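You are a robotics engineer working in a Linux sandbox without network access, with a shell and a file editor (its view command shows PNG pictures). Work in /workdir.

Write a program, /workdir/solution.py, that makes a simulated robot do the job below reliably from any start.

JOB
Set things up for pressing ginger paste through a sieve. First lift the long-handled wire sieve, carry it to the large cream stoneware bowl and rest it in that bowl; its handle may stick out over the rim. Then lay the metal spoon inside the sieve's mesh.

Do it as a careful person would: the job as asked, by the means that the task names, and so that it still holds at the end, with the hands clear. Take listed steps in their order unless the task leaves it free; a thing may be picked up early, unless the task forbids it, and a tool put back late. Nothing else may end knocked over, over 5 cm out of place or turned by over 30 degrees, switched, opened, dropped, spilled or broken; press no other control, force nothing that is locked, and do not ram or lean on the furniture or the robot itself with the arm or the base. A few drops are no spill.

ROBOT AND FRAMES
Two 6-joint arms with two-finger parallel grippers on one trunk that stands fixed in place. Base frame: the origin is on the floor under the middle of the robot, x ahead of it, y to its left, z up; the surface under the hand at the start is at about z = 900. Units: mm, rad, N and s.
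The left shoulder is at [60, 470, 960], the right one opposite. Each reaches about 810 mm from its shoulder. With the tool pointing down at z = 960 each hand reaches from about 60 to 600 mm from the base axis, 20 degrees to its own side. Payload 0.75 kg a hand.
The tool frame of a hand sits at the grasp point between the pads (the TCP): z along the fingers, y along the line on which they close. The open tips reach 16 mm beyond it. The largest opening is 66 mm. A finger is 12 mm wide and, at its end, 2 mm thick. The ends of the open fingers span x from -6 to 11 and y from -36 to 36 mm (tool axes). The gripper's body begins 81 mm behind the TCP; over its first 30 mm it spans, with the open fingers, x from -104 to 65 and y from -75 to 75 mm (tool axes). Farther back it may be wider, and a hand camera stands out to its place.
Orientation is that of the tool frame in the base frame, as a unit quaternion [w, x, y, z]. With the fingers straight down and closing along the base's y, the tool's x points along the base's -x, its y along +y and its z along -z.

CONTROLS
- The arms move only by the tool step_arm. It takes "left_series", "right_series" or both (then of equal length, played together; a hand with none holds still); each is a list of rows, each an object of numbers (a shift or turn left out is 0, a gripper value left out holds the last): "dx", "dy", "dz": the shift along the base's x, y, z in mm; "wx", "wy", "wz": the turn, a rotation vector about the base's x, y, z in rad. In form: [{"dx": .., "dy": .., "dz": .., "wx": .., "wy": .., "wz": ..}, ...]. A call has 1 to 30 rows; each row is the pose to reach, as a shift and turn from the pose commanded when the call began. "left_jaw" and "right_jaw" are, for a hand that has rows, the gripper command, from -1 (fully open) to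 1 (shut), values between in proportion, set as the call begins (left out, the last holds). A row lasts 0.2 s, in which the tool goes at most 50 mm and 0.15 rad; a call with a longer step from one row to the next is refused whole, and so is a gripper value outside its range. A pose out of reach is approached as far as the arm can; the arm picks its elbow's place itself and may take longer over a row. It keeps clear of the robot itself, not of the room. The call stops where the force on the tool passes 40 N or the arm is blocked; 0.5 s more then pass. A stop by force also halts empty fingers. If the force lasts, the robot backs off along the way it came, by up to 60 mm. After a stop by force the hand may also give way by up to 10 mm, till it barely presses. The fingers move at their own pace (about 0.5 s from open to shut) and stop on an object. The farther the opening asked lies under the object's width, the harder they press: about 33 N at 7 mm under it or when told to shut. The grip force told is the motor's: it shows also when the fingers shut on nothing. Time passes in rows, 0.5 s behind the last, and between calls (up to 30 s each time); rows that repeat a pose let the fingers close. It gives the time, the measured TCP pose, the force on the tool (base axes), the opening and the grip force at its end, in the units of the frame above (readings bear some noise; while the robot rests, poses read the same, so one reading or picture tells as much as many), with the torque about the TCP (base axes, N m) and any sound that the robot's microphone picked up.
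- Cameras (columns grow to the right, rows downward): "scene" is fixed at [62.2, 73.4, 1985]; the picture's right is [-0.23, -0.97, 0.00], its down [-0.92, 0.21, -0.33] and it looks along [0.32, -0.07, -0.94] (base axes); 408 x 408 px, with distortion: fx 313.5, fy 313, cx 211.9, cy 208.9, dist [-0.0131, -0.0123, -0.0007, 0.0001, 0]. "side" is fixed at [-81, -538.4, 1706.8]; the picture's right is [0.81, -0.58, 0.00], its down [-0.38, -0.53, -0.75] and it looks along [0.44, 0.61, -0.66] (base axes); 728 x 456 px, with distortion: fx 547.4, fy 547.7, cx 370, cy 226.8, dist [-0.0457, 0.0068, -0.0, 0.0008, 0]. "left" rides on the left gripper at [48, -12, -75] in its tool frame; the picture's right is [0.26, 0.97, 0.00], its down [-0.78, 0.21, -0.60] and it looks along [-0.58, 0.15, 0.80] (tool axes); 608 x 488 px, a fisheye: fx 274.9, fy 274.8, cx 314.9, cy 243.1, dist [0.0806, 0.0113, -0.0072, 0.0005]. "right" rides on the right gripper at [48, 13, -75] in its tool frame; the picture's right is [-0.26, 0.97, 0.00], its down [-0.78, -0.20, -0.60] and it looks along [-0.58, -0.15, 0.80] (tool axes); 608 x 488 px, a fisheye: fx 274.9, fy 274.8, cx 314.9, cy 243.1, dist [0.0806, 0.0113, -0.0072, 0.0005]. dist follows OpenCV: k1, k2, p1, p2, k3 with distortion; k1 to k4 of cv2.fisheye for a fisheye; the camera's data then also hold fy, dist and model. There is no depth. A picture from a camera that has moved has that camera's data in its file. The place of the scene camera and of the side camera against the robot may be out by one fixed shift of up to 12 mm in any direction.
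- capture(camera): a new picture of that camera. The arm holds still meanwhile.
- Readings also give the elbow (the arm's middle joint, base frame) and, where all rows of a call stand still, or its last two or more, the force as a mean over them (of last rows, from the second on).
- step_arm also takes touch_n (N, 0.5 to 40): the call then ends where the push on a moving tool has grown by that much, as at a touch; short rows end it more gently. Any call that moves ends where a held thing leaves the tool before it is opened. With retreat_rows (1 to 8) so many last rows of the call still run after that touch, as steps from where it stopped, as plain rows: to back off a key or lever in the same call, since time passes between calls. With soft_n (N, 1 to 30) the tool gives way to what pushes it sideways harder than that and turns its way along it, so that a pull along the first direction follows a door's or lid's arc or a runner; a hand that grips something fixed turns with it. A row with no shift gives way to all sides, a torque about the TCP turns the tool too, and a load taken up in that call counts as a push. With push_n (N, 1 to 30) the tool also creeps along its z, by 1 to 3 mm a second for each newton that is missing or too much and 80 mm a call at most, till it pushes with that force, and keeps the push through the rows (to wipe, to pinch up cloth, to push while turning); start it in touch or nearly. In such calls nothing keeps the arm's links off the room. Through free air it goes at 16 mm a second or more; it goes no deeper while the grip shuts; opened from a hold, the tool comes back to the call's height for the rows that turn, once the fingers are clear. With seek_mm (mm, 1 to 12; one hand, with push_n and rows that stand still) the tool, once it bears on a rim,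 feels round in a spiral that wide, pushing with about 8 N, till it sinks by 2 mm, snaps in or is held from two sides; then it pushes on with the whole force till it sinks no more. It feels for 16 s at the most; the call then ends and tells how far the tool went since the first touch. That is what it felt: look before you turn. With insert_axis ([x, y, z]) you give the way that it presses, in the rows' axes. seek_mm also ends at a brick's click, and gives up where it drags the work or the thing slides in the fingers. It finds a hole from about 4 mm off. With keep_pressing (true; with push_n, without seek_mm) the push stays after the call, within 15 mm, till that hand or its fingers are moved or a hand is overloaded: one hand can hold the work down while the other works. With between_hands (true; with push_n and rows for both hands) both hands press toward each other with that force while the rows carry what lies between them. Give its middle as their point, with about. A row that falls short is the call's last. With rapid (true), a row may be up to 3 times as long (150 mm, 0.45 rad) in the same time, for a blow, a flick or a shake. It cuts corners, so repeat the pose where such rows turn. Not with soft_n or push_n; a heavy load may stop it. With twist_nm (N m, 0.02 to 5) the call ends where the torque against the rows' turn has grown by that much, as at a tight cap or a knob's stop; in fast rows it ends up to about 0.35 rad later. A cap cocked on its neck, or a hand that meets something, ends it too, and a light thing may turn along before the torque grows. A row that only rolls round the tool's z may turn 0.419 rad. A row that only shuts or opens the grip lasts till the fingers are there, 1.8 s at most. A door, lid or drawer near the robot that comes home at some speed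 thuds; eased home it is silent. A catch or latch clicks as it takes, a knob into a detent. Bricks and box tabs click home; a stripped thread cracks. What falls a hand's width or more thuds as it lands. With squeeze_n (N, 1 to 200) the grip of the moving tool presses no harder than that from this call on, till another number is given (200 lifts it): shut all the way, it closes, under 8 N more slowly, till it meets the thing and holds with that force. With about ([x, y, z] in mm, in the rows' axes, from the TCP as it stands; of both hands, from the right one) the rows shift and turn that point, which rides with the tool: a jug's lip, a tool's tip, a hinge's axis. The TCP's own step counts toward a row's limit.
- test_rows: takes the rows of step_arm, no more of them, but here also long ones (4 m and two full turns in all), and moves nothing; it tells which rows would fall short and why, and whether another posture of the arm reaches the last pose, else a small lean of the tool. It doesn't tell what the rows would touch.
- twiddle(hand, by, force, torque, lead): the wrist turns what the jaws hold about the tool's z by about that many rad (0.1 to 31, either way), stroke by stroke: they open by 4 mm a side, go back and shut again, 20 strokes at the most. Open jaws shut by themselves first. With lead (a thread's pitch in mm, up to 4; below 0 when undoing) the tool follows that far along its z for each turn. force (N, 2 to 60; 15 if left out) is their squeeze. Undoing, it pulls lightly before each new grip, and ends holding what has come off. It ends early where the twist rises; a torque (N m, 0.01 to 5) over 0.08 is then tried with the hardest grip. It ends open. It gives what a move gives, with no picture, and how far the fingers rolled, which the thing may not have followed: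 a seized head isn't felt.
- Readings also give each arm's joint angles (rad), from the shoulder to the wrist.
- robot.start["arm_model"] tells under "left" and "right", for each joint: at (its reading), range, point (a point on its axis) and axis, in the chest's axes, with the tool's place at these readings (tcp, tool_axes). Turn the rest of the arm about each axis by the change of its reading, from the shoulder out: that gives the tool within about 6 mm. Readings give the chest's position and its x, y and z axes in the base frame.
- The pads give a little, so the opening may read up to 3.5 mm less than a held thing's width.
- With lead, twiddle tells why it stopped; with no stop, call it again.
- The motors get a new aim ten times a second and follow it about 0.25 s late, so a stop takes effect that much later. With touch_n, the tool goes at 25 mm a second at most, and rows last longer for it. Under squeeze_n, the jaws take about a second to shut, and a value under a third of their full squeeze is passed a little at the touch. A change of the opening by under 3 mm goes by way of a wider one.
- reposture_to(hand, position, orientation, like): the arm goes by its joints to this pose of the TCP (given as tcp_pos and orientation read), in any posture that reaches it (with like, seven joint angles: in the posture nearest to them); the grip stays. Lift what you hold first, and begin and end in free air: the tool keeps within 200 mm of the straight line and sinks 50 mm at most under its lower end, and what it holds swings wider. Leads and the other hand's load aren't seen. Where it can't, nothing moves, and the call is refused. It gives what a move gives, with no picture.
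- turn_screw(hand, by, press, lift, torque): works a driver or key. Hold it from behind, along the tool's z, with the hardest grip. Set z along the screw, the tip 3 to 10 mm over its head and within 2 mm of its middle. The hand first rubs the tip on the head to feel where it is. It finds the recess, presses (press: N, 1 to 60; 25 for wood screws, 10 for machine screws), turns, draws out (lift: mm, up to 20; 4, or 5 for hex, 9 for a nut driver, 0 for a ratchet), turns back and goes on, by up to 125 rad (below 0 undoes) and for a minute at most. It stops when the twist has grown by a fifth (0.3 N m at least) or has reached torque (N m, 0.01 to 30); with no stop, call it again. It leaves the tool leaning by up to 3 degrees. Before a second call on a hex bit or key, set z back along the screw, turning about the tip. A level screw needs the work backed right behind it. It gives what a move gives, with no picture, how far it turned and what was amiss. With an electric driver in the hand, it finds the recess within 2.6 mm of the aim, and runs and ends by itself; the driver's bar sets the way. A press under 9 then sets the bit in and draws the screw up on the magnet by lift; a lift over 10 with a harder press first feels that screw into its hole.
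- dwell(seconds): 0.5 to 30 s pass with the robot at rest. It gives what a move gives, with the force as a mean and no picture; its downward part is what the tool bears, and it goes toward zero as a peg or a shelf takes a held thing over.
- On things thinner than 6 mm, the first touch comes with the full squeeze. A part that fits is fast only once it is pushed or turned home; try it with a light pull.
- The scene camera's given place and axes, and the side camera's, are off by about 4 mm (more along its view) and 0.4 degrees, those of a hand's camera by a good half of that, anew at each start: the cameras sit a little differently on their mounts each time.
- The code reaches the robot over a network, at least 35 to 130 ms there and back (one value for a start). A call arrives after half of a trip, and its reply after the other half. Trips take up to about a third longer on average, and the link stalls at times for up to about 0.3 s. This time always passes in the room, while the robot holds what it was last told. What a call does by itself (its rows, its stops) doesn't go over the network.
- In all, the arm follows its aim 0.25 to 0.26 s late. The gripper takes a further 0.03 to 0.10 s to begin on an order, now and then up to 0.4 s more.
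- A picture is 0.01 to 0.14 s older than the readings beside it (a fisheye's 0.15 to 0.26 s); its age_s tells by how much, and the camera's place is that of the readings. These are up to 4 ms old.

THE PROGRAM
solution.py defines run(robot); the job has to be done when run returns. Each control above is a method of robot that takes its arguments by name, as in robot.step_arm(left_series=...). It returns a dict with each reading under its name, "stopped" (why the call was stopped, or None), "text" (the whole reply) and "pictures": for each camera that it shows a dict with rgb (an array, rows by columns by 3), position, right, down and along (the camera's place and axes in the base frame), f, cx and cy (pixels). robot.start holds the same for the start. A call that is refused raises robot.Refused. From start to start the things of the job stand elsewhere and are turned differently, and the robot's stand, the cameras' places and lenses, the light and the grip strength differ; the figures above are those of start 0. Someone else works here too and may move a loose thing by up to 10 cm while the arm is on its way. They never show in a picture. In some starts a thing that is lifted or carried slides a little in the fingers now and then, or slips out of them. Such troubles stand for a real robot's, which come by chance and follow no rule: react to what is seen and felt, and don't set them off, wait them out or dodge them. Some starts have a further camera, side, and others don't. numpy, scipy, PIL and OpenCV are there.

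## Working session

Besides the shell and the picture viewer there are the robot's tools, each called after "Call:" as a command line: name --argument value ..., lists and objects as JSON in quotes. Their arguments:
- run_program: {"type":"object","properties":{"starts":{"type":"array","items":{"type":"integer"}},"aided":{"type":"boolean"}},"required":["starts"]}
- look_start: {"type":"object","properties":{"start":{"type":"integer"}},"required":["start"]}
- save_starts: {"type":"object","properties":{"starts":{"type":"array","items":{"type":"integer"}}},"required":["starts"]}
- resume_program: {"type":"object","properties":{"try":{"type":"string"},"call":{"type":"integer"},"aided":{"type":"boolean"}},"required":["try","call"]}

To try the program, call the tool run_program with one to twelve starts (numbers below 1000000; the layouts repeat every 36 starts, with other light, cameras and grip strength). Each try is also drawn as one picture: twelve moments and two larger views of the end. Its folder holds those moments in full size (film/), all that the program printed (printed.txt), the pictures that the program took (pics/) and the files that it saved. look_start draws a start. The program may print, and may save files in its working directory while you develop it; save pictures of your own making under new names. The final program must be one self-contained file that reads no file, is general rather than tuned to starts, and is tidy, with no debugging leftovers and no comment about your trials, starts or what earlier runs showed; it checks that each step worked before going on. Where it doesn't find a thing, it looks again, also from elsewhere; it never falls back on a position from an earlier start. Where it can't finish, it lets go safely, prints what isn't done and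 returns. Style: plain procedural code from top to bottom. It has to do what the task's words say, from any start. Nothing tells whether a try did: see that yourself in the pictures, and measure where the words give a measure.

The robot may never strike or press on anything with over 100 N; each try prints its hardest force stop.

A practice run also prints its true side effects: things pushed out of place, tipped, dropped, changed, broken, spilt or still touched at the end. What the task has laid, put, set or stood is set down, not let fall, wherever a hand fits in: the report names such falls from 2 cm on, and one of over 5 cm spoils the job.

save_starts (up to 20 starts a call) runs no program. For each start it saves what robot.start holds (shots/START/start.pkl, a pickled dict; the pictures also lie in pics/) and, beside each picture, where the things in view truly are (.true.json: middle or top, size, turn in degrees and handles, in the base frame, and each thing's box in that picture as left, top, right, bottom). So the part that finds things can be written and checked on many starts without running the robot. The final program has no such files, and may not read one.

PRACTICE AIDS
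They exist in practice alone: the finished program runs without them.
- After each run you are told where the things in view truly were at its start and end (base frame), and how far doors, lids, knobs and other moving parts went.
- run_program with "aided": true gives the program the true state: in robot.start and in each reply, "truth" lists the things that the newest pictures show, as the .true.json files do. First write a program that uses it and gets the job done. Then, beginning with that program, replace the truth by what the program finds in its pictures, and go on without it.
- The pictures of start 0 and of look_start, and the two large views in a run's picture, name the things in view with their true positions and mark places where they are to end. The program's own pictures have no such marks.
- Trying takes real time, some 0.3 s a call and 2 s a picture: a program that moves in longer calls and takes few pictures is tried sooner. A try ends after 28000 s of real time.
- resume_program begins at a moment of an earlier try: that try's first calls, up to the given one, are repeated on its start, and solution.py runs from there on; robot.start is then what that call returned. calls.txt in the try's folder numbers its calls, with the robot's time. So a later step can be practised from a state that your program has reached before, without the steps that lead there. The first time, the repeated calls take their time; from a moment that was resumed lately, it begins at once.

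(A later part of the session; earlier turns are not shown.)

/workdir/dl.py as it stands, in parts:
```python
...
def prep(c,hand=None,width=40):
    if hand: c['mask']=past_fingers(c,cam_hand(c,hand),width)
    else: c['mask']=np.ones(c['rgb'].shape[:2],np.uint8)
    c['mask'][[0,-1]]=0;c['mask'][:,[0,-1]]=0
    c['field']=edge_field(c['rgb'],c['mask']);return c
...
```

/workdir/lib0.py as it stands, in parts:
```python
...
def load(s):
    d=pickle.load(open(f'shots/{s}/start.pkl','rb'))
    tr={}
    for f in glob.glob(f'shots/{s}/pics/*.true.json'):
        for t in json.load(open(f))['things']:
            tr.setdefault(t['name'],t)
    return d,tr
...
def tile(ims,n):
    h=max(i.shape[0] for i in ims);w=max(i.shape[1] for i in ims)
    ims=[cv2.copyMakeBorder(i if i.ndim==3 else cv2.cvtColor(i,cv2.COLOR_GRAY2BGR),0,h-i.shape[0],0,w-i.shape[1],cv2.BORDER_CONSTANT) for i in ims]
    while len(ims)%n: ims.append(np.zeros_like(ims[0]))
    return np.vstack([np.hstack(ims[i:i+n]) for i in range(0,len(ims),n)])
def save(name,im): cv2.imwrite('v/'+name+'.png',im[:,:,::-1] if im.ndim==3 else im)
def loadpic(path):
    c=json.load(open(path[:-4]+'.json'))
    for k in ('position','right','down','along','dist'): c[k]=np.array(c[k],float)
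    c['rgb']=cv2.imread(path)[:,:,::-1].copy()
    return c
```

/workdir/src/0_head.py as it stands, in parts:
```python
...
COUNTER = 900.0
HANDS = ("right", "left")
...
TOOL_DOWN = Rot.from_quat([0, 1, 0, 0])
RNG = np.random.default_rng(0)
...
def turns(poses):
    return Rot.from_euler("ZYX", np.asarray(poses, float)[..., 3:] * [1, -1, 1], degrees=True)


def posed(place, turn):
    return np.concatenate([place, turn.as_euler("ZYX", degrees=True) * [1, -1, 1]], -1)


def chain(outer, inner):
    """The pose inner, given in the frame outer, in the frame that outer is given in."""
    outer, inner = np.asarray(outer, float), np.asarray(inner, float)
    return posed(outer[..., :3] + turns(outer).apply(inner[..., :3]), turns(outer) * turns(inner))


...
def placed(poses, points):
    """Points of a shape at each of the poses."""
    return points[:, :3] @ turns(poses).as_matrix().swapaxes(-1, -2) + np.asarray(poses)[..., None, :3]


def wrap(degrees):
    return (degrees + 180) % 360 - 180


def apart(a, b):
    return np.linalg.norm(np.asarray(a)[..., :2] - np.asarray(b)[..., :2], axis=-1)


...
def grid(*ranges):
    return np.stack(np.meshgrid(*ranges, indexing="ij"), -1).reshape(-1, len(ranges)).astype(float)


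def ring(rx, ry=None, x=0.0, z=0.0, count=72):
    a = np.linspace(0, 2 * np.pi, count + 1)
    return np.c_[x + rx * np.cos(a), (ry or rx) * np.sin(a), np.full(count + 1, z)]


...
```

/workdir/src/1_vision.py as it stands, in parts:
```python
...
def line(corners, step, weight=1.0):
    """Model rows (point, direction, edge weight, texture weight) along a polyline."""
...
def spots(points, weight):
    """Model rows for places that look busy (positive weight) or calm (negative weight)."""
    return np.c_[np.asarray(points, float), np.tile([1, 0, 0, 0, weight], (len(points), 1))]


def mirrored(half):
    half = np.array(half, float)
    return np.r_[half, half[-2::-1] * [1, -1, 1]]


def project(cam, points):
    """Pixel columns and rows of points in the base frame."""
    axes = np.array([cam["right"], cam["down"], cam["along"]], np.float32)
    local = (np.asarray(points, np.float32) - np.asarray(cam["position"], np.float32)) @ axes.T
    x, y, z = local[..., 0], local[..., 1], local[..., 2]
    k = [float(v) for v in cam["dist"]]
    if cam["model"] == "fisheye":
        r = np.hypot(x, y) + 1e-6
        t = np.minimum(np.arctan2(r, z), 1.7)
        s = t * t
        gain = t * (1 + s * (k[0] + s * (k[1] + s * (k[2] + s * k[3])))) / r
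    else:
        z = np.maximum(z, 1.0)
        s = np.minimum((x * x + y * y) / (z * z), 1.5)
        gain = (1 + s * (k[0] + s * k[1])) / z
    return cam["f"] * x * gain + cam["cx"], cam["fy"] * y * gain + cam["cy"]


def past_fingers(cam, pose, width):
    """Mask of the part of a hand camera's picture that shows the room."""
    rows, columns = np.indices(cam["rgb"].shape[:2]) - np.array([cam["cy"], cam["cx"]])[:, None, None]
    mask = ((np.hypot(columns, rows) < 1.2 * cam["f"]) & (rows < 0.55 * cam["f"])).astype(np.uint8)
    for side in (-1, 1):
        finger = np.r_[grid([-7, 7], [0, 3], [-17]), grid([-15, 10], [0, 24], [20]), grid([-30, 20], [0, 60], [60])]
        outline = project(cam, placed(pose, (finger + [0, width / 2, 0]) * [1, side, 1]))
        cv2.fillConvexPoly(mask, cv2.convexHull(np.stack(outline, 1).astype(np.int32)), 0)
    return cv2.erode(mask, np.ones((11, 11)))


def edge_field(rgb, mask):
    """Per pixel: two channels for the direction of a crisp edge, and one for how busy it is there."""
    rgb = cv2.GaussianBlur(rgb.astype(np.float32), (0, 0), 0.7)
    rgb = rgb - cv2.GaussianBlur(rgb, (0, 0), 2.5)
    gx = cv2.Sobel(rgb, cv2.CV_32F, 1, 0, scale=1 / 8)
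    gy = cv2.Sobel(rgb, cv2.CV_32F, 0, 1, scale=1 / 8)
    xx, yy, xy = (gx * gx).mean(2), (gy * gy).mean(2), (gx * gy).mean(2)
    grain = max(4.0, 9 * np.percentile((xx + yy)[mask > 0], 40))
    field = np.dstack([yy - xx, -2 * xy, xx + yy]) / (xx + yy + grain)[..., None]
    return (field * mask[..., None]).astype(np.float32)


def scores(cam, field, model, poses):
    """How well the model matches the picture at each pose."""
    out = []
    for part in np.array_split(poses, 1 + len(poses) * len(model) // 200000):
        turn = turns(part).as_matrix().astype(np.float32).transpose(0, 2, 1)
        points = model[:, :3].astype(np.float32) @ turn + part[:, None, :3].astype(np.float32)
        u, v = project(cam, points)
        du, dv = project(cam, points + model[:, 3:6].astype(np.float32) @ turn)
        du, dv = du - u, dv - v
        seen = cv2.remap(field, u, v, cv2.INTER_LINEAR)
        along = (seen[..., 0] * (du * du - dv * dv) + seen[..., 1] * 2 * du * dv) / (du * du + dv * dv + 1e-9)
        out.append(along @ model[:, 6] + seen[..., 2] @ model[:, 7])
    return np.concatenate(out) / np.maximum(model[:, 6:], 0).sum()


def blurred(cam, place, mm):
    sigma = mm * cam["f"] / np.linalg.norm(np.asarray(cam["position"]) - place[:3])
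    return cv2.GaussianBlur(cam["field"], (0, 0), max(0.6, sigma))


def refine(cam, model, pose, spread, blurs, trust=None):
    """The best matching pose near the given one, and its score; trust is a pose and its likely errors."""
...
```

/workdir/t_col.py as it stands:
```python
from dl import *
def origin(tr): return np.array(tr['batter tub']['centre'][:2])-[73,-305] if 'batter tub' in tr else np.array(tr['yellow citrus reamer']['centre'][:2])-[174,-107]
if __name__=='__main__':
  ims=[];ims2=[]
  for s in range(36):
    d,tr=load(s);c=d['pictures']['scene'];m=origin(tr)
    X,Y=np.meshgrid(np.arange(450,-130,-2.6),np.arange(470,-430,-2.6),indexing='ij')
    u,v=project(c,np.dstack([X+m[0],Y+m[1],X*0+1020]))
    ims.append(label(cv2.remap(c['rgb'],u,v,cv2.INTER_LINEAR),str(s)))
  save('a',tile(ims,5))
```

View /workdir/v/a.png

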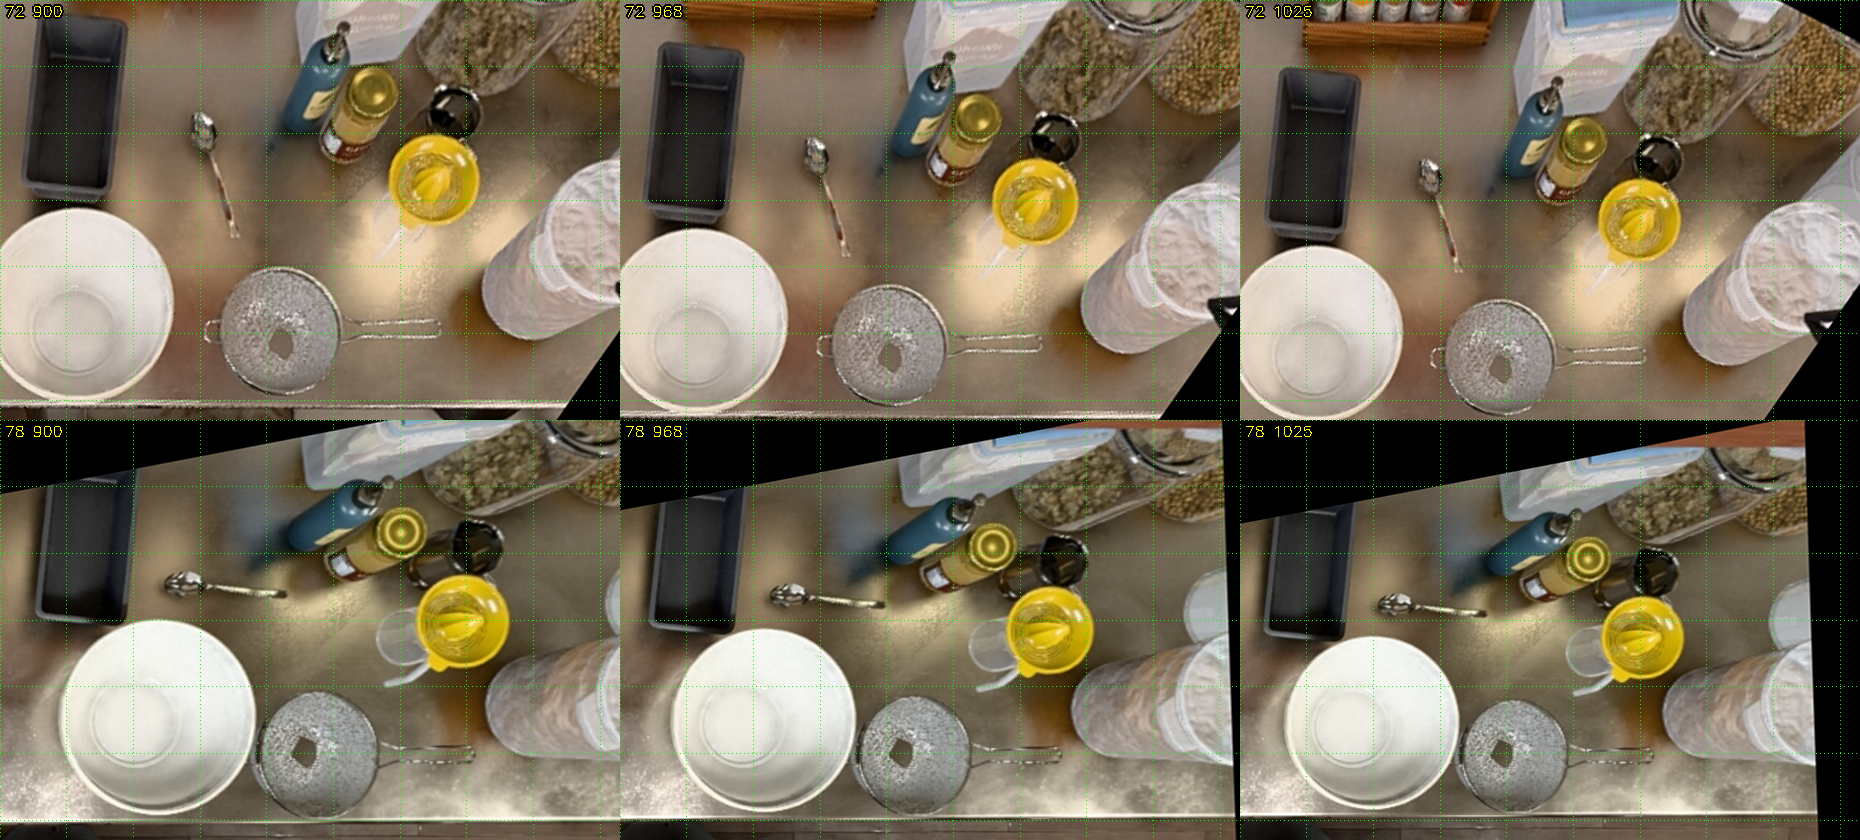

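```bash
cd /workdir && cat > t_v4.py <<'E'
from dl import *
from t_col import origin
def parked(s):
    out={}
    for n in('scene','side','right','left'):
        out[n]=loadpic(sorted(glob.glob(f'runs/012_start{s}/pics/*_{n}.png'))[-1])
    return out
if __name__=='__main__':
  pts={'reamer':ring(40,z=1025,count=12)+[174,-107,0],'jarlid':ring(20,z=1028,count=12)+[294,-23,0],'jar':grid([294],[-23],np.arange(985,1015,4)),'bottle':grid([333],[40],np.arange(1020,1055,4)),'pan':grid([210,230,260],[360,390,420],[965]),'tub':ring(50,z=1108,count=12)+[73,-305,0],'tubside':grid([73],[-305],np.arange(920,1000,8)),'counter':grid([-50,0,50,100],[-190,-150],[900])}
  R={k:[] for k in pts}
  for s in range(72):
    d,tr=load(s);m=origin(tr)
    for n in ('scene','side'):
        c=d['pictures'][n];hsv=cv2.cvtColor(c['rgb'],cv2.COLOR_RGB2HSV)
        for k,P in pts.items():
            u,v=project(c,P+[*m,0]);ok=(u>0)&(v>0)&(u<hsv.shape[1]-1)&(v<hsv.shape[0]-1)
            if ok.mean()>.7 and n=='scene': R[k].append(np.median(hsv[v[ok].astype(int),u[ok].astype(int)],0))
  for k,v in R.items(): print(k,len(v),np.percentile(v,[3,10,50,90,97],axis=0).T.astype(int).tolist())
  for s in range(72,84):
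    cams=parked(s);d,tr=load(s%36);m=origin(tr);b=np.r_[tr['stoneware mixing bowl']['centre'][:2],1025,0,0,0];o=''
    for n,model,pose in (('scene',line(ring(127),10),b),('side',line(ring(127),10),b),('left',line(ring(127),10),b),('right',line(ring(127),10),b),('right',line(ring(89),8),np.r_[m+[73,-305],1105,0,0,0]),('right',line(ring(61),8),np.r_[m+[174,-107],1025,0,0,0])):
        c=prep(cams[n],n if n in HANDS else None,66)
        P=pose+grid(np.arange(-60,61,4),np.arange(-60,61,4),[0],[0],[0],[0]);p=P[scores(c,blurred(c,pose,2),model,P).argmax()]
        p,sc=refine(c,model,p,[3,3,0,0,0,0],(2,1));o+=' | %s %4.0f %4.0f %.2f'%(n[:2],*(p-pose)[:2],sc)
    print(s,o)
E
OMP_NUM_THREADS=1 python t_v4.py
```

```text
reamer 72 [[21, 22, 23, 24, 25], [136, 163, 183, 207, 231], [147, 165, 191, 228, 238]]
jarlid 60 [[21, 22, 23, 25, 25], [145, 156, 173, 192, 198], [106, 119, 143, 184, 193]]
jar 71 [[21, 22, 23, 25, 25], [142, 154, 176, 196, 206], [108, 117, 147, 199, 216]]
bottle 62 [[9, 16, 32, 100, 102], [21, 38, 68, 106, 130], [47, 62, 110, 140, 167]]
pan 64 [[8, 10, 16, 120, 150], [12, 21, 57, 119, 138], [16, 20, 34, 53, 64]]
tub 15 [[10, 11, 12, 72, 109], [7, 10, 19, 42, 51], [189, 191, 229, 252, 255]]
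tubside 45 [[7, 9, 13, 97, 150], [6, 9, 31, 85, 118], [37, 86, 212, 248, 253]]
counter 71 [[14, 15, 16, 20, 21], [42, 52, 71, 95, 115], [43, 60, 124, 165, 201]]
72  | sc   -5    8 0.90 | si   -7   -6 0.73 | le   11    7 0.59 | ri  -16  -43 0.43 | ri    4   -5 0.45 | ri    8  -10 0.77
73  | sc   -7    2 0.90 | si  -12   -4 0.81 | le  -58   30 0.37 | ri   10   10 0.61 | ri   -8    3 0.48 | ri   -4   -2 0.67
74  | sc    1   -6 0.87 | si    0   -9 0.81 | le   14  -19 0.33 | ri    4  -14 0.64 | ri  -39   -1 0.45 | ri  -37  -20 0.40
75  | sc   -1    4 0.86 | si   -5    5 0.85 | le  -31   20 0.49 | ri  -25  -72 0.39 | ri  -40  -22 0.43 | ri  -56   23 0.16
76  | sc    0   -4 0.91 | si  -13  -11 0.58 | le   40  -46 0.37 | ri   60   42 0.55 | ri  -20    9 0.42 | ri    8   -4 0.68
77  | sc    0  -15 0.91 | si    9   -8 0.84 | le  -49   32 0.40 | ri  -11    6 0.62 | ri  -14    5 0.49 | ri  -18    1 0.62
78  | sc   -0    1 0.90 | si    3    2 0.87 | le   16  -26 0.45 | ri   13   60 0.52 | ri  -30   31 0.51 | ri  -18   21 0.64
79  | sc   12    5 0.88 | si   16  -10 0.81 | le    1   -2 0.44 | ri   31   67 0.35 | ri  -13   16 0.43 | ri   17   15 0.72
80  | sc    7    4 0.84 | si    2  -10 0.85 | le  -28   54 0.42 | ri    5  -43 0.50 | ri  -29   -9 0.32 | ri  -25  -20 0.49
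81  | sc    2   -5 0.90 | si   -1   -2 0.89 | le   25   16 0.68 | ri   28   17 0.52 | ri   -3    1 0.56 | ri   17    5 0.76
82  | sc   -9    8 0.92 | si   -5   -8 0.59 | le  -16   24 0.53 | ri  -37  -12 0.43 | ri   -9    4 0.51 | ri  -19   -1 0.33
83  | sc   -0    6 0.89 | si   -5    1 0.89 | le   10  -30 0.55 | ri   -8   24 0.59 | ri  -23   17 0.41 | ri   -9   11 0.69
```

```bash
cd /workdir && python - <<'E'
s=open('src/1_vision.py').read()
a=s.index('def past_fingers'); 
s=s[:a]+'''def past_fingers(cam, pose, width):
    """Mask of the part of a hand camera's picture that shows the room."""
    rows, columns = np.indices(cam["rgb"].shape[:2]) - np.array([cam["cy"], cam["cx"]])[:, None, None]
    mask = ((np.hypot(columns, rows) < 1.2 * cam["f"]) & (rows < 0.55 * cam["f"])).astype(np.uint8)
    for side in (-1, 1):
        finger = np.r_[grid([-7, 7], [0, 3], [-17]), grid([-15, 10], [0, 24], [20]), grid([-30, 20], [0, 60], [60])]
        blot(cam, mask, placed(pose, (finger + [0, width / 2, 0]) * [1, side, 1]))
    return cv2.erode(mask, np.ones((11, 11)))


def blot(cam, image, points):
    """Blank the outline of the points in an image of that camera."""
    cv2.fillConvexPoly(image, cv2.convexHull(np.stack(project(cam, points), 1).astype(np.int32)), (0, 0, 0, 0))


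def feature_field(rgb, mask):
    """Per pixel: two channels for the direction of a crisp edge, one for how busy it is, one for the mask."""
    rgb = cv2.GaussianBlur(rgb.astype(np.float32), (0, 0), 0.7)
    rgb = rgb - cv2.GaussianBlur(rgb, (0, 0), 2.5)
    gx = cv2.Sobel(rgb, cv2.CV_32F, 1, 0, scale=1 / 8)
    gy = cv2.Sobel(rgb, cv2.CV_32F, 0, 1, scale=1 / 8)
    xx, yy, xy = (gx * gx).mean(2), (gy * gy).mean(2), (gx * gy).mean(2)
    total = xx + yy + max(4.0, 9 * np.percentile((xx + yy)[mask > 0], 40))
    return (np.dstack([yy - xx, -2 * xy, xx + yy, total]) * (mask / total)[..., None]).astype(np.float32)


def tinted(view, low, high):
    """The view with a colour range (hue, saturation, value) in place of busyness."""
    field = view["field"].copy()
    inside = cv2.inRange(cv2.cvtColor(view["rgb"], cv2.COLOR_RGB2HSV), low, high) > 0
    field[..., 2] = np.where(inside, 1, -0.5) * field[..., 3]
    return dict(view, field=field)


def without(views, points):
    views = [dict(view, field=view["field"].copy()) for view in views]
    for view in views:
        blot(view, view["field"], points)
    return views


def scores(views, model, poses, blur):
    """How well the model matches at each pose, summed over the views; blur is in mm."""
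    total = np.zeros(len(poses))
    for view in views:
        sigma = blur * view["f"] / np.linalg.norm(view["position"] - poses[:, :3].mean(0))
        field = cv2.GaussianBlur(view["field"], (0, 0), max(0.6, sigma))
        for part in np.array_split(np.arange(len(poses)), 1 + len(poses) * len(model) // 200000):
            turn = turns(poses[part]).as_matrix().astype(np.float32).transpose(0, 2, 1)
            points = model[:, :3].astype(np.float32) @ turn + poses[part, None, :3].astype(np.float32)
            u, v = project(view, points)
            du, dv = project(view, points + model[:, 3:6].astype(np.float32) @ turn)
            du, dv = du - u, dv - v
            seen = cv2.remap(field, u, v, cv2.INTER_LINEAR)
            along = (seen[..., 0] * (du * du - dv * dv) + seen[..., 1] * 2 * du * dv) / (du * du + dv * dv + 1e-9)
            total[part] += view["weight"] * np.maximum(along @ model[:, 6] + seen[..., 2] @ model[:, 7], 0)
    return total / np.maximum(model[:, 6:], 0).sum()


def refine(views, model, pose, spread, blurs, trust=None):
    """The best matching pose near the given one, and its score; trust is a pose and its likely errors."""
    mean, spread = np.array(pose, float), np.array(spread, float)
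    cov = np.diag(spread ** 2)
    for blur in blurs:
        cov = cov + np.diag((0.08 * blur * spread) ** 2)
        for _ in range(6):
            poses = RNG.multivariate_normal(mean, cov, 250)
            value = scores(views, model, poses, blur)
            if trust is not None:
                value = value / max(value.max(), 0.01) - 0.01 * (((poses - trust[0]) / trust[1]) ** 2).sum(1)
            best = poses[np.argsort(-value)[:25]]
            cov = 0.3 * cov + 0.7 * (best - mean).T @ (best - mean) / len(best)
            mean = best.mean(0)
    return mean, scores(views, model, mean[None], blurs[-1])[0]


def peaks(views, model, poses, blur, count):
    """The best matching poses, some way apart."""
    found = []
    for pose in poses[np.argsort(-scores(views, model, poses, blur))[:3000]]:
        if len(found) < count and all(apart(pose, other) > 25 for other in found):
            found.append(pose)
    return found
'''
open('src/1_vision.py','w').write(s)
E
cat > src/1b_find.py <<'E'


# What things look like

def drum(foot, top, height, base=0):
    """Model of an upright round thing: rims, sides and the colour inside."""
    low, high = ring(foot, z=base, count=16)[1:], ring(top, z=height, count=16)[1:]
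    inside = np.linspace(low, high, 4)[:, ::2].reshape(-1, 3) * [0.7, 0.7, 1]
    sides = [line(ends, 40, 0.5) for ends in zip(low, high)]
    return np.vstack([line(ring(foot, z=base), 14), line(ring(top, z=height), 14), *sides, spots(inside, 0.7)])


def column(radius, top, x=0.0):
    """Points on the side and top of an upright cylinder."""
    side = [ring(radius, x=x, z=z, count=int(radius / 1.5)) for z in np.arange(top, 0, -12)]
    return np.vstack(side + [ring(r, x=x, z=top, count=int(r / 1.5) + 1) for r in np.arange(0, radius, 12)])


def box(x, y, z):
    return np.c_[[x, x, -x, -x, x], [-y, y, y, -y, -y], [z] * 5]


YELLOW = (20, 130, 80), (32, 255, 255)
CLUTTER = {  # colour range, model, solid shape, span of the turns to try
    "reamer": (YELLOW, np.r_[line(ring(61, z=125), 10), spots(np.r_[ring(50, z=125, count=16), ring(25, z=120, count=8)], 1),
                             spots([(66, 0, 125)], 2), line([(70, 0, 115), (98, 0, 105)], 6)],
               np.r_[column(62, 130), column(25, 155), column(15, 120, 82)], 360),
    "jar": (YELLOW, drum(37, 35, 128), column(38, 128), 1),
    "bottle": (((88, 55, 30), (112, 255, 190)), drum(29, 29, 140), np.r_[column(30, 165), column(20, 200)], 1),
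    "tub": (((0, 0, 130), (180, 70, 255)), drum(72, 89, 207), np.r_[column(92, 208), column(112, 208)[:75]], 1),
    "pan": (((0, 0, 0), (180, 255, 75)), np.r_[line(box(122, 65, 68), 14), spots(box(105, 48, 68), 2), spots(box(45, 48, 68), 2)],
            grid(np.linspace(-122, 122, 21), np.linspace(-65, 65, 12), [40, 68]), 180),
}
BOWL_RIM = line(ring(127), 10)
SIEVE_RIM = line(ring(88, z=-1), 8)
SIEVE_MESH = spots(np.r_[ring(68, z=-25, count=13)[1:], ring(42, z=-55, count=9)[1:]], 1)
SIEVE_WIRE = np.r_[SIEVE_RIM, line(mirrored([(86, 20, 0), (120, 9.3, 0), (226, 12.2, 0), (234, 9, 0), (238, 0, 0)]), 4.5),
                   line(mirrored([(-88, 16, 0), (-100, 16, 0), (-106, 10, 0), (-106, 0, 0)]), 8)]
SPOON_HEAD = np.r_[line(ring(31, 19, 63, 12), 7), spots(np.r_[ring(20, 11, 63, 6, 9)[1:], [(56, 0, 2), (70, 0, 2)]], 1)]
SPOON_STEM = line(mirrored([(32, 2.5, 13), (0, 3, 11), (-40, 5, 7), (-85, 6.5, 3), (-94, 0, 3)]), 6)
SPOON_CLEAR = spots(np.r_[np.delete(ring(44, 32, 63, 0, 14)[1:], [5, 6, 7], 0), grid(np.arange(-90, 21, 18), [-17, 17], [0]),
                          [(-108, 0, 0), (-118, 0, 0)]], -1.5)
SPOON = np.r_[SPOON_HEAD, SPOON_STEM, SPOON_CLEAR]


# Finding things in the whole room

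def everywhere(step, z, yaws=(0,)):
    return grid(np.arange(200, 900, step), np.arange(-700, 600, step), [COUNTER + z], yaws, [0], [0])


def best_fit(views, model, starts, spread):
    return max((refine(views, model, start, spread, (2, 1)) for start in starts), key=lambda fit: fit[1])


def find_bowl(views):
    return best_fit(views, BOWL_RIM, peaks(views, BOWL_RIM[::2], everywhere(6, 125), 3, 3), [4, 4, 0, 0, 0, 0])


def find_sieve(views):
    yaws, shifts = np.arange(-180, 180, 2.5), [-6, 0, 6]
    near = np.r_[grid(shifts, shifts, [-2], yaws, [-6.3], [0]), grid(shifts, shifts, [5], yaws, [-21], [0])]
    rims = peaks(views, np.r_[SIEVE_RIM, SIEVE_MESH][::2], everywhere(6, 82), 3, 4)
    starts = [peaks(views, SIEVE_WIRE[::2], rim + near, 3, 1)[0] for rim in rims]
    return best_fit(views, np.r_[SIEVE_WIRE, SIEVE_MESH], starts, [4, 4, 0, 2, 0, 0])


def find_spoon(views):
    """Head and stem must both be there, as a long edge passes for a stem and any clutter for a head."""
    blob = np.r_[spots(np.r_[ring(14, z=8, count=8)[1:], [(0, 0, 5)]], 1), spots(ring(42, count=12)[1:], -0.6)]
    near = chain(grid(*[np.arange(-12, 13, 4)] * 2, [0], np.arange(-180, 180, 4), [0], [0]), [-63, 0, 0, 0, 0, 0])
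    starts = [peaks(views, SPOON[::2], head + near, 3, 1)[0] for head in peaks(views, blob, everywhere(5, 0), 3, 20)]
    starts = np.array(starts)[np.argsort(-spoon_likeness(views, np.array(starts)))[:4]]
    fits = np.array([refine(views, SPOON, start, [4, 4, 0, 3, 0, 0], (2, 1))[0] for start in starts])
    value = spoon_likeness(views, fits)
    return fits[value.argmax()], value.max()


def spoon_likeness(views, poses):
    head, stem = (scores(views, np.r_[part, SPOON_CLEAR * [1, 1, 1, 1, 1, 1, 1, 0.5]], poses, 1.5) for part in (SPOON_HEAD, SPOON_STEM))
    return np.sqrt(head * stem)


def find_clutter(views, name):
    colour, model, _, span = CLUTTER[name]
    views = [tinted(view, *colour) for view in views]
    starts = peaks(views, model[::2], everywhere(10, 0, np.arange(0, span % 360 + 1, 15)), 5, 3)
    near = grid([-6, 0, 6], [-6, 0, 6], [0], np.arange(0, span, 7.5), [0], [0])
    return best_fit(views, model, [peaks(views, model, start + near, 3, 1)[0] for start in starts], [4, 4, 0, span > 1, 0, 0])
E
cat > dl.py <<'E'
import sys,time,re,json,glob,os
exec(''.join(open(f'/workdir/src/{n}.py').read() for n in('0_head','1_vision','1b_find','2_plan')))
from lib0 import load,tile,save,loadpic
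cv2.setNumThreads(1)
np.set_printoptions(suppress=True,precision=1,linewidth=190)
MOUNT={'right':([48,13,-75],[-0.26,0.97,0],[-0.58,-0.15,0.80]),'left':([48,-12,-75],[0.26,0.97,0],[-0.58,0.15,0.80])}
def cam_hand(c,hand):
    p,r,a=[np.array(v,float) for v in MOUNT[hand]]
    R=Rot.align_vectors([c['right'],c['along']],[r,a])[0]
    return posed(c['position']-R.apply(p),R*TOOL_DOWN)
def prep(c,hand=None,width=40,weight=1):
    if hand: c['mask']=past_fingers(c,cam_hand(c,hand),width)
    else: c['mask']=np.ones(c['rgb'].shape[:2],np.uint8)
    c['mask'][[0,-1]]=0;c['mask'][:,[0,-1]]=0;c['weight']=weight
    c['field']=feature_field(c['rgb'],c['mask']);return c
def draw(c,items,sc=1,mask=True):
    im=c['rgb'].copy()
    if mask and 'mask' in c: im[(cv2.dilate(c['mask'],np.ones((3,3)))-c['mask'])>0]=(0,160,255)
    im=cv2.resize(im,None,fx=sc,fy=sc,interpolation=cv2.INTER_CUBIC if sc>1 else cv2.INTER_AREA).copy()
    for model,pose in items:
        if pose is None: continue
        u,v=project(c,placed(pose,model))
        for a,b,w in zip(u,v,model[:,6]+model[:,7] if model.shape[1]>6 else np.ones(len(u))): cv2.circle(im,(int((a+.5)*sc),int((b+.5)*sc)),1,(0,255,0) if w>0 else (255,0,0),-1)
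    return im
def label(im,t):
    cv2.putText(im,t,(4,16),0,0.5,(0,0,0),3);cv2.putText(im,t,(4,16),0,0.5,(255,255,0),1);return im
E
cat > t_find.py <<'E'
from dl import *
from t_col import origin
from t_v4 import parked
from multiprocessing import Pool
WHERE=dict(reamer=(174,-107,150),jar=(294,-23,None),bottle=(333,40,None),tub=(73,-305,None),pan=(306,390,None))
def getviews(s,names):
    d,tr=load(s%36 if s>71 else s);cams=parked(s) if s>71 else d['pictures']
    return [prep(cams[n],n if n in HANDS else None,66,0.4 if n in HANDS else 1) for n in names if s>71 or n not in HANDS],tr
def rep(fit,xy,yaw=None,tol=25):
    e=fit[0][:2]-xy;ye=0 if yaw is None else wrap(fit[0][3]-yaw)
    bad=np.linalg.norm(e)>tol or abs(ye)>20
    return ('%s%3.0f%s %.2f'%('!' if bad else ' ',min(np.linalg.norm(e),999),'' if yaw is None else '/%4.0f'%ye,fit[1])),bad
def one(s):
    views,tr=getviews(s,sys.argv[1].split(','));m=origin(tr);t0=time.time();R=[]
    f=find_bowl(views);R.append(rep(f,tr['stoneware mixing bowl']['centre'][:2]));views=without(views,placed(f[0],np.r_[ring(136),ring(80,z=-125)]))
    y=tr['sieve']['yaw'];f=find_sieve(views);R.append(rep(f,np.array(tr['sieve']['centre'][:2])-63*np.array([np.cos(np.radians(y)),np.sin(np.radians(y))]),y))
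    if f[0][4]<-10: R[-1]=(R[-1][0]+'T',R[-1][1])
    else: R[-1]=(R[-1][0]+' ',R[-1][1])
    views=without(views,placed(f[0],np.r_[ring(94),ring(50,z=-70)]));views=without(views,placed(f[0],grid([-112,244],[-18,18],[0])))
    for n in CLUTTER:
        f=find_clutter(views,n);R.append(rep(f,m+WHERE[n][:2],WHERE[n][2]))
        if f[1]>0.2: views=without(views,placed(f[0],CLUTTER[n][2]))
    R.append(rep(find_spoon(views),tr['spoon']['centre'][:2],tr['spoon']['yaw']))
    return '%3d '%s+' |'.join(r[0] for r in R)+' %.0fs'%(time.time()-t0),[r[1] for r in R],[float(re.findall(r'\d\.\d\d',r[0])[0]) for r in R]
if __name__=='__main__':
    out=Pool(2).map(one,eval(sys.argv[2]))
    print('    bowl      | sieve          | reamer        | jar      | bottle   | tub      | pan      | spoon')
    for l,b,_ in out:
        if any(b) or len(sys.argv)>3: print(l)
    B=np.array([o[1] for o in out]);S=np.array([o[2] for o in out]);print('bad',B.sum(0))
    print('good min/10%/med',[np.round(np.percentile(S[~B[:,i],i],[0,10,50]),2).tolist() for i in range(8)])
E
export OMP_NUM_THREADS=1; time python t_find.py scene "range(72,84)" all; python t_find.py scene,side "range(72,84)" all
```

```text
    bowl      | sieve          | reamer        | jar      | bottle   | tub      | pan      | spoon
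 72    9 0.90 |  10/   0 0.57  |   8/  -5 0.88 |   5 0.36 |  11 0.35 |  15 0.44 |   5 0.76 |  10/  -1 0.45 4s
 73    7 0.90 |  10/  -1 0.61  |   6/ -11 0.90 |  11 0.38 |   8 0.48 |  10 0.36 |  11 0.56 |   8/   0 0.37 4s
 74    6 0.87 |  10/  -1 0.57  |   8/  -1 0.86 |   9 0.23 |!188 0.10 |   8 0.18 |  14 0.50 |   7/  -1 0.49 4s
 75    4 0.86 |   6/  -1 0.57  |   4/   4 0.81 |  10 0.42 |!156 0.32 |   3 0.48 |!669 0.54 |!514/   2 0.37 4s
 76    4 0.91 |  13/  -0 0.54  |  12/  -3 0.68 |  16 0.26 |   8 0.35 |!330 0.26 |  19 0.76 |!412/ 162 0.42 4s
 77   15 0.91 |  16/  -1 0.55  |  16/  -2 0.84 |  18 0.39 |  11 0.30 |   8 0.21 |  24 0.44 |  16/   1 0.42 4s
 78    1 0.90 |   3/  -1 0.49  |   1/ -11 0.90 |   5 0.42 |   1 0.41 |   7 0.31 |  10 0.57 |   3/  -0 0.43 4s
 79   12 0.88 |  13/   0 0.56  |  15/  -3 0.80 |  12 0.34 |  12 0.42 |  16 0.37 |!248 0.60 |  10/   3 0.32 4s
 80    8 0.84 |   5/   1 0.40  |   9/  -9 0.84 |   7 0.32 |   7 0.39 |   7 0.37 |! 52 0.48 |   7/   1 0.45 4s
 81    5 0.90 |   2/   2 0.53  |   5/  -5 0.89 |  12 0.38 |   3 0.31 |!466 0.26 |  13 0.63 |!446/ -88 0.36 4s
 82   12 0.92 |  12/  -2 0.54  |  13/  -5 0.86 |  10 0.43 |  16 0.34 |!252 0.18 |   2 0.71 |  17/  -2 0.47 4s
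 83    6 0.89 |   5/  -1 0.51  |   2/ -13 0.88 |   0 0.34 |   2 0.37 |   8 0.46 |   4 0.51 |!473/   2 0.33 4s
bad [0 0 0 0 2 3 3 4]
good min/10%/med [[0.84, 0.86, 0.9], [0.4, 0.49, 0.55], [0.68, 0.8, 0.86], [0.23, 0.27, 0.37], [0.3, 0.31, 0.36], [0.18, 0.2, 0.37], [0.44, 0.49, 0.57], [0.32, 0.36, 0.44]]
    bowl      | sieve          | reamer        | jar      | bottle   | tub      | pan      | spoon
 72   11 1.40 |  10/  -1 1.10  |   6/  -8 1.53 |   4 0.41 |  11 0.38 |  15 0.70 |   9 0.97 |   9/  -2 0.58 8s
 73   12 1.66 |  10/  -1 1.01  |   6/ -11 0.90 |  11 0.38 |   8 0.57 |  16 0.57 |  19 1.32 |  14/  -3 0.66 8s
 74    7 1.64 |   9/   1 1.15  |   9/ -11 1.69 |  11 0.26 |!189 0.11 |  11 0.44 |  14 0.79 |  12/  -0 0.73 8s
 75    6 1.68 |   6/   1 0.99  |   3/   8 1.59 |   5 0.70 |   3 0.27 |   5 0.63 |   2 0.99 |  16/  -2 0.50 9s
 76    5 1.42 |   8/   0 1.11  |  13/  -9 1.34 |   7 0.55 |   2 0.47 |!467 0.33 |  19 0.76 |!331/ -19 0.73 9s
 77   12 1.63 |  14/  -2 0.78  |  16/   2 1.43 |  17 0.65 |  19 0.56 |   8 0.56 |  18 1.11 |  14/   7 0.44 9s
 78    2 1.73 |   3/   1 0.87  |   2/ -11 1.67 |   7 0.75 |   2 0.56 |   7 0.36 |   9 1.35 |   4/  -0 0.84 8s
 79   14 1.54 |  15/  -1 1.21  |  17/  -3 1.53 |  15 0.49 |  13 0.75 |  17 0.77 |! 27 1.19 |  15/   1 0.57 8s
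 80    2 1.43 |  10/   1 0.64  |   9/  -9 0.84 |   7 0.32 |   7 0.40 |   7 0.37 |  14 0.80 |   6/   0 0.87 8s
 81    5 1.79 |   7/   0 0.97  |   4/  -6 1.72 |   4 0.63 |   2 0.53 |!462 0.40 |  18 1.35 |!435/ -93 0.45 8s
 82   12 1.33 |  13/   1 1.06  |   4/   1 1.51 |  12 0.56 |  15 0.61 |  19 0.47 |   5 1.10 |!267/ -23 0.56 8s
 83    5 1.76 |   5/  -1 1.20  |   4/ -11 1.71 |   2 0.72 |   1 0.52 |  12 0.72 |!399 0.65 |   4/  -4 0.53 8s
bad [0 0 0 0 1 2 2 3]
good min/10%/med [[1.33, 1.4, 1.63], [0.64, 0.79, 1.04], [0.84, 0.94, 1.53], [0.26, 0.33, 0.56], [0.27, 0.38, 0.53], [0.36, 0.37, 0.56], [0.76, 0.79, 1.04], [0.44, 0.49, 0.58]]
real	0m26.849s
user	0m44.534s
sys	0m2.361s
```

```bash
cd /workdir && cat > t_fv.py <<'E'
from t_find import *
def one(s):
    views,tr=getviews(s,sys.argv[1].split(','));V=views;items=[]
    f=find_bowl(views);items.append((BOWL_RIM,f[0]));views=without(views,placed(f[0],np.r_[ring(136),ring(80,z=-125)]))
    f=find_sieve(views);items.append((SIEVE_WIRE,f[0]))
    views=without(views,placed(f[0],np.r_[ring(94),ring(50,z=-70)]));views=without(views,placed(f[0],grid([-112,244],[-18,18],[0])))
    for n in CLUTTER:
        f=find_clutter(views,n);items.append((CLUTTER[n][1],f[0]))
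        if f[1]>0.2: views=without(views,placed(f[0],CLUTTER[n][2]))
    items.append((SPOON,find_spoon(views)[0]))
    return [label(draw(v,items,560/v['rgb'].shape[0]),str(s)) for v in V]
save('a',tile(sum(Pool(2).map(one,eval(sys.argv[2])),[]),int(sys.argv[3])))
E
export OMP_NUM_THREADS=1; python t_fv.py scene "[75,76,79,81,82,83]" 3
```

```text
(no output)
```

View /workdir/v/a.png

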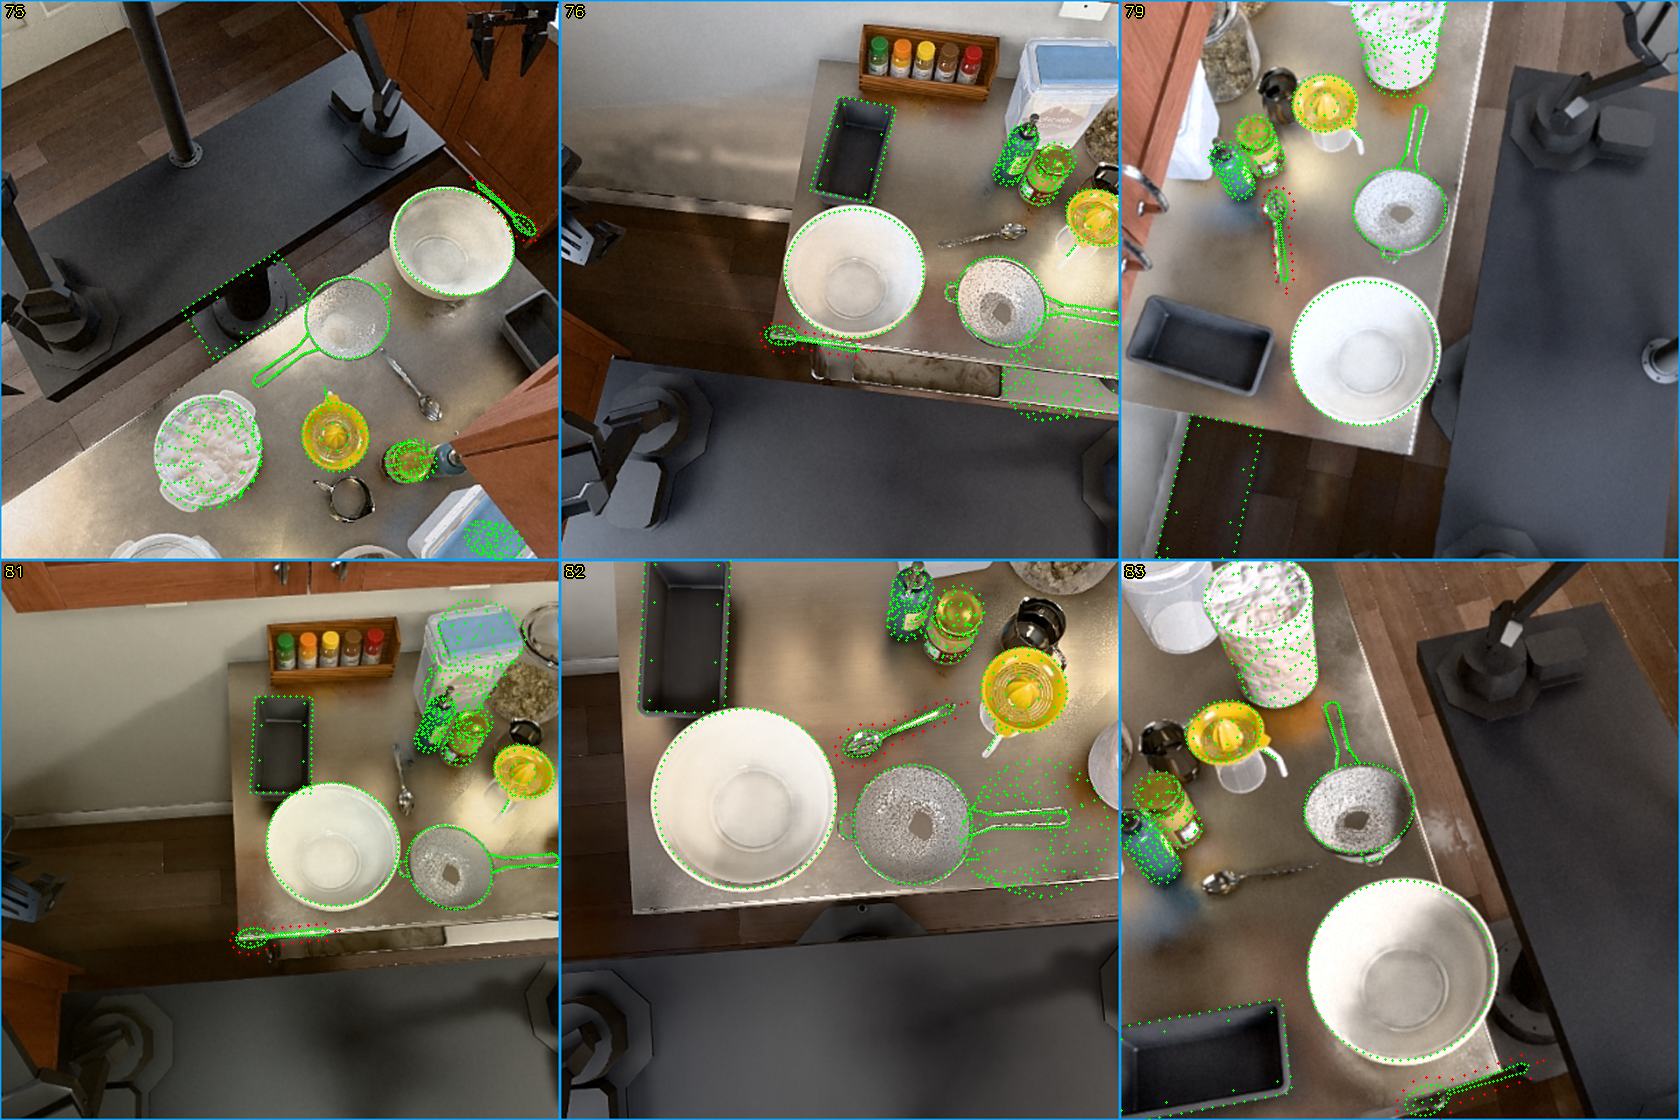

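```bash
cd /workdir && python - <<'E'
s=open('src/1_vision.py').read()
s=s.replace('''def without(views, points):''','''def thin_only(view):
    """The view without the borders between large light and dark areas."""
    sigma = 9 * view["f"] / np.linalg.norm(view["position"] - [500, 0, COUNTER])
    shade = np.log(cv2.GaussianBlur(view["rgb"].mean(2), (0, 0), sigma) + 10)
    return dict(view, field=view["field"] * (sigma * np.hypot(*np.gradient(shade)) < 0.17)[..., None])


def without(views, points):''')
s+='''

def aligned(view, marks):
    """The view of a hand's camera, turned so that it agrees with known things (model, pose)."""
    model = np.vstack([np.c_[placed(pose, part) - view["position"], turns(pose).apply(part[:, 3:6]), part[:, 6:]]
                       for part, pose in marks])
    angles = np.arange(-7.5, 8, 1.5)
    start = peaks([view], model[::2], grid(*view["position"][:, None], angles, angles, angles), 4, 1)[0]
    back = turns(refine([view], model, start, [0, 0, 0, 1, 1, 1], (3, 2))[0]).inv()
    return dict(view, **{axis: back.apply(view[axis]) for axis in ("right", "down", "along")})
'''
s=s.replace('''        sigma = blur * view["f"] / np.linalg.norm(view["position"] - poses[:, :3].mean(0))
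''','''        sigma = blur * view["f"] / np.linalg.norm(view["position"] - placed(poses[len(poses) // 2], model).mean(0))
''')
open('src/1_vision.py','w').write(s)
s=open('src/1b_find.py').read()
s=s.replace("spots(box(45, 48, 68), 2)],","spots(box(45, 48, 68), 2),\n                                               spots(np.r_[box(145, 45, 68), box(90, 88, 68), box(30, 88, 68)], -1.5)],")
s=s.replace('''    blob = np''','''    views = [thin_only(view) for view in views]
    blob = np''')
s=s.replace("[(-108, 0, 0), (-118, 0, 0)]]","grid([-108, -116, -124, -132], [0], [0])]")
open('src/1b_find.py','w').write(s)
s=open('t_find.py').read()
s=s.replace("0.4 if n in HANDS else 1","0.7 if n in HANDS else 1")
s=s.replace("f=find_bowl(views);","H=[v for v in views if v['model']=='fisheye'];views=[v for v in views if v['model']!='fisheye']\n    f=b=find_bowl(views);")
s=s.replace("    if f[0][4]<-10","    views=views+without([aligned(v,[(BOWL_RIM,b[0]),(SIEVE_WIRE,f[0])]) for v in H],placed(b[0],np.r_[ring(136),ring(80,z=-125)]))\n    if f[0][4]<-10")
s=s.replace("R.append(rep(find_spoon(views)","R.append(rep(find_spoon(views[:len(views)-len(H)])")
open('t_find.py','w').write(s)
E
grep -n "sigma = blur" src/1_vision.py; export OMP_NUM_THREADS=1; time python t_find.py scene,right,left "range(72,84)" all; python t_find.py scene,side,right,left "range(72,84)" all
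```

```text
95:        sigma = blur * view["f"] / np.linalg.norm(view["position"] - placed(poses[len(poses) // 2], model).mean(0))
    bowl      | sieve          | reamer        | jar      | bottle   | tub      | pan      | spoon
 72    9 0.90 |  10/   0 0.56  |  10/  -4 1.66 |   4 0.45 |  10 0.50 |   7 0.78 |   8 1.43 |  10/  -1 0.42 9s
 73    7 0.90 |  10/  -1 0.61  |  16/ -16 1.33 |  11 0.40 |   9 0.71 |  14 0.59 |  14 0.97 |  11/   0 0.38 10s
 74    6 0.87 |  10/  -1 0.57  |  11/  -3 1.30 |   8 0.26 |!190 0.12 |  11 0.50 |  23 0.67 |   7/  -1 0.46 9s
 75    4 0.86 |   6/  -1 0.57  |   2/   7 1.09 |  10 0.42 |!156 0.32 |   9 0.85 |  24 0.73 |   2/  -1 0.29 9s
 76    4 0.91 |  13/  -0 0.54  |  12/  -3 1.21 |  13 0.34 |   8 0.42 |!519 0.41 |  14 1.24 |!320/ -16 0.36 11s
 77   15 0.91 |  17/  -1 0.50  |  15/   1 1.51 |  18 0.44 |  15 0.38 |   5 0.42 |! 33 0.79 |  15/   1 0.41 10s
 78    1 0.90 |   3/  -1 0.49  |   0/ -11 1.36 |   4 0.46 |   0 0.48 |   6 0.65 |  11 0.83 |!400/  16 0.33 11s
 79   12 0.88 |  13/  -0 0.56  |  17/  -7 1.53 |  12 0.41 |  12 0.54 |  12 0.64 |  21 1.24 |!347/ -20 0.35 9s
 80    8 0.84 |   5/   1 0.40  |  11/  -1 1.67 |   9 0.42 |   6 0.58 |   6 0.70 |  14 1.03 |   7/   1 0.43 10s
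 81    7 0.91 |   3/   1 0.53  |   9/  -1 1.51 |   7 0.45 |   5 0.31 |!463 0.37 |   7 1.03 |!679/  96 0.31 9s
 82   12 0.92 |  12/  -2 0.54  |  13/  -0 1.55 |  10 0.46 |  15 0.44 |  16 0.37 |   2 1.16 |  17/  -2 0.46 9s
 83    6 0.89 |   5/  -1 0.52  |   1/ -13 1.09 |   0 0.34 |   3 0.39 |  17 0.72 |  20 0.96 |!336/  95 0.25 10s
bad [0 0 0 0 2 2 1 5]
good min/10%/med [[0.84, 0.86, 0.9], [0.4, 0.49, 0.54], [1.09, 1.1, 1.44], [0.26, 0.34, 0.42], [0.31, 0.37, 0.46], [0.37, 0.42, 0.64], [0.67, 0.73, 1.03], [0.29, 0.34, 0.42]]
    bowl      | sieve          | reamer        | jar      | bottle   | tub      | pan      | spoon
 72   11 1.40 |  10/  -1 1.10  |   8/  -7 2.14 |  14 0.46 |  11 0.51 |  15 1.01 |   8 1.59 |   8/  -3 0.44 13s
 73   12 1.66 |  10/  -1 1.01  |  11/  -6 1.54 |  10 0.43 |  10 0.77 |  16 0.84 |  16 1.74 |  14/  -3 0.60 14s
 74    7 1.64 |   9/   1 1.15  |   8/  -4 2.15 |   9 0.31 |!481 0.09 |   4 0.74 |  14 1.08 |  12/   0 0.69 14s
 75    6 1.68 |   6/   1 0.99  |   2/ -11 1.89 |   6 0.70 |   3 0.39 |   5 1.06 |   4 1.43 |  15/  -2 0.36 15s
 76    5 1.42 |   8/   0 1.11  |  10/  -5 1.76 |   8 0.66 |   2 0.56 |!467 0.49 |  17 1.36 |  11/   4 0.64 14s
 77   12 1.63 |  15/  -1 0.77  |  15/  -7 2.17 |  12 0.69 |  18 0.71 |   9 0.80 |! 26 1.46 |  15/   1 0.48 14s
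 78    3 1.73 |   3/   1 0.87  |   2/ -10 2.14 |   3 0.80 |   2 0.65 |   6 0.71 |  12 1.34 |   2/  -0 0.65 14s
 79   14 1.54 |  15/  -1 1.21  |  19/   1 2.33 |  16 0.55 |  21 0.85 |  16 1.04 |! 26 1.63 |!340/ -17 0.65 14s
 80    2 1.43 |  10/   1 0.64  |   7/ -13 1.50 |   5 0.40 |   6 0.63 |   6 0.67 |  14 1.40 |   9/  -0 0.68 13s
 81    5 1.79 |   7/   0 0.97  |   5/  -7 2.35 |   5 0.73 |   2 0.61 |   4 0.55 |  18 1.76 |  15/   4 0.35 12s
 82   12 1.33 |  13/   1 1.06  |  11/   0 2.16 |  12 0.59 |  15 0.74 |  10 0.73 |   6 1.58 |  10/  -3 0.52 12s
 83    5 1.77 |   5/  -1 1.20  |   3/ -14 1.95 |   1 0.73 |   1 0.55 |  12 1.00 |  14 1.13 |   3/  -6 0.44 13s
bad [0 0 0 0 1 1 2 1]
good min/10%/med [[1.33, 1.4, 1.63], [0.64, 0.78, 1.04], [1.5, 1.56, 2.14], [0.31, 0.4, 0.62], [0.39, 0.51, 0.63], [0.55, 0.67, 0.8], [1.08, 1.12, 1.42], [0.35, 0.36, 0.52]]
real	1m1.279s
user	1m39.993s
sys	0m7.588s
```

```bash
cd /workdir && cat > t_fv.py <<'E'
from t_find import *
def one(s):
    views,tr=getviews(s,sys.argv[1].split(','));items=[]
    H=[v for v in views if v['model']=='fisheye'];V=views=[v for v in views if v['model']!='fisheye']
    b=f=find_bowl(views);items.append((BOWL_RIM,f[0]));views=without(views,placed(f[0],np.r_[ring(136),ring(80,z=-125)]))
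    f=find_sieve(views);items.append((SIEVE_WIRE,f[0]))
    H=[aligned(v,[(BOWL_RIM,b[0]),(SIEVE_WIRE,f[0])]) for v in H]
    views=views+without(H,placed(b[0],np.r_[ring(136),ring(80,z=-125)]))
    views=without(views,placed(f[0],np.r_[ring(94),ring(50,z=-70)]));views=without(views,placed(f[0],grid([-112,244],[-18,18],[0])))
    for n in CLUTTER:
        f=find_clutter(views,n);items.append((CLUTTER[n][1],f[0]))
        if f[1]>0.2: views=without(views,placed(f[0],CLUTTER[n][2]))
    items.append((SPOON,find_spoon(views[:len(V)])[0]))
    t=thin_only(views[0])['field'][...,2]
    return [label(draw(v,items,500/v['rgb'].shape[0]),str(s)) for v in V+H[:1]]+[cv2.resize((t*255).astype(np.uint8),(500,500))]
save('a',tile(sum(Pool(2).map(one,eval(sys.argv[2])),[]),int(sys.argv[3])))
E
export OMP_NUM_THREADS=1; python t_fv.py scene,right,left "[76,79,81]" 3
```

```text
(no output)
```

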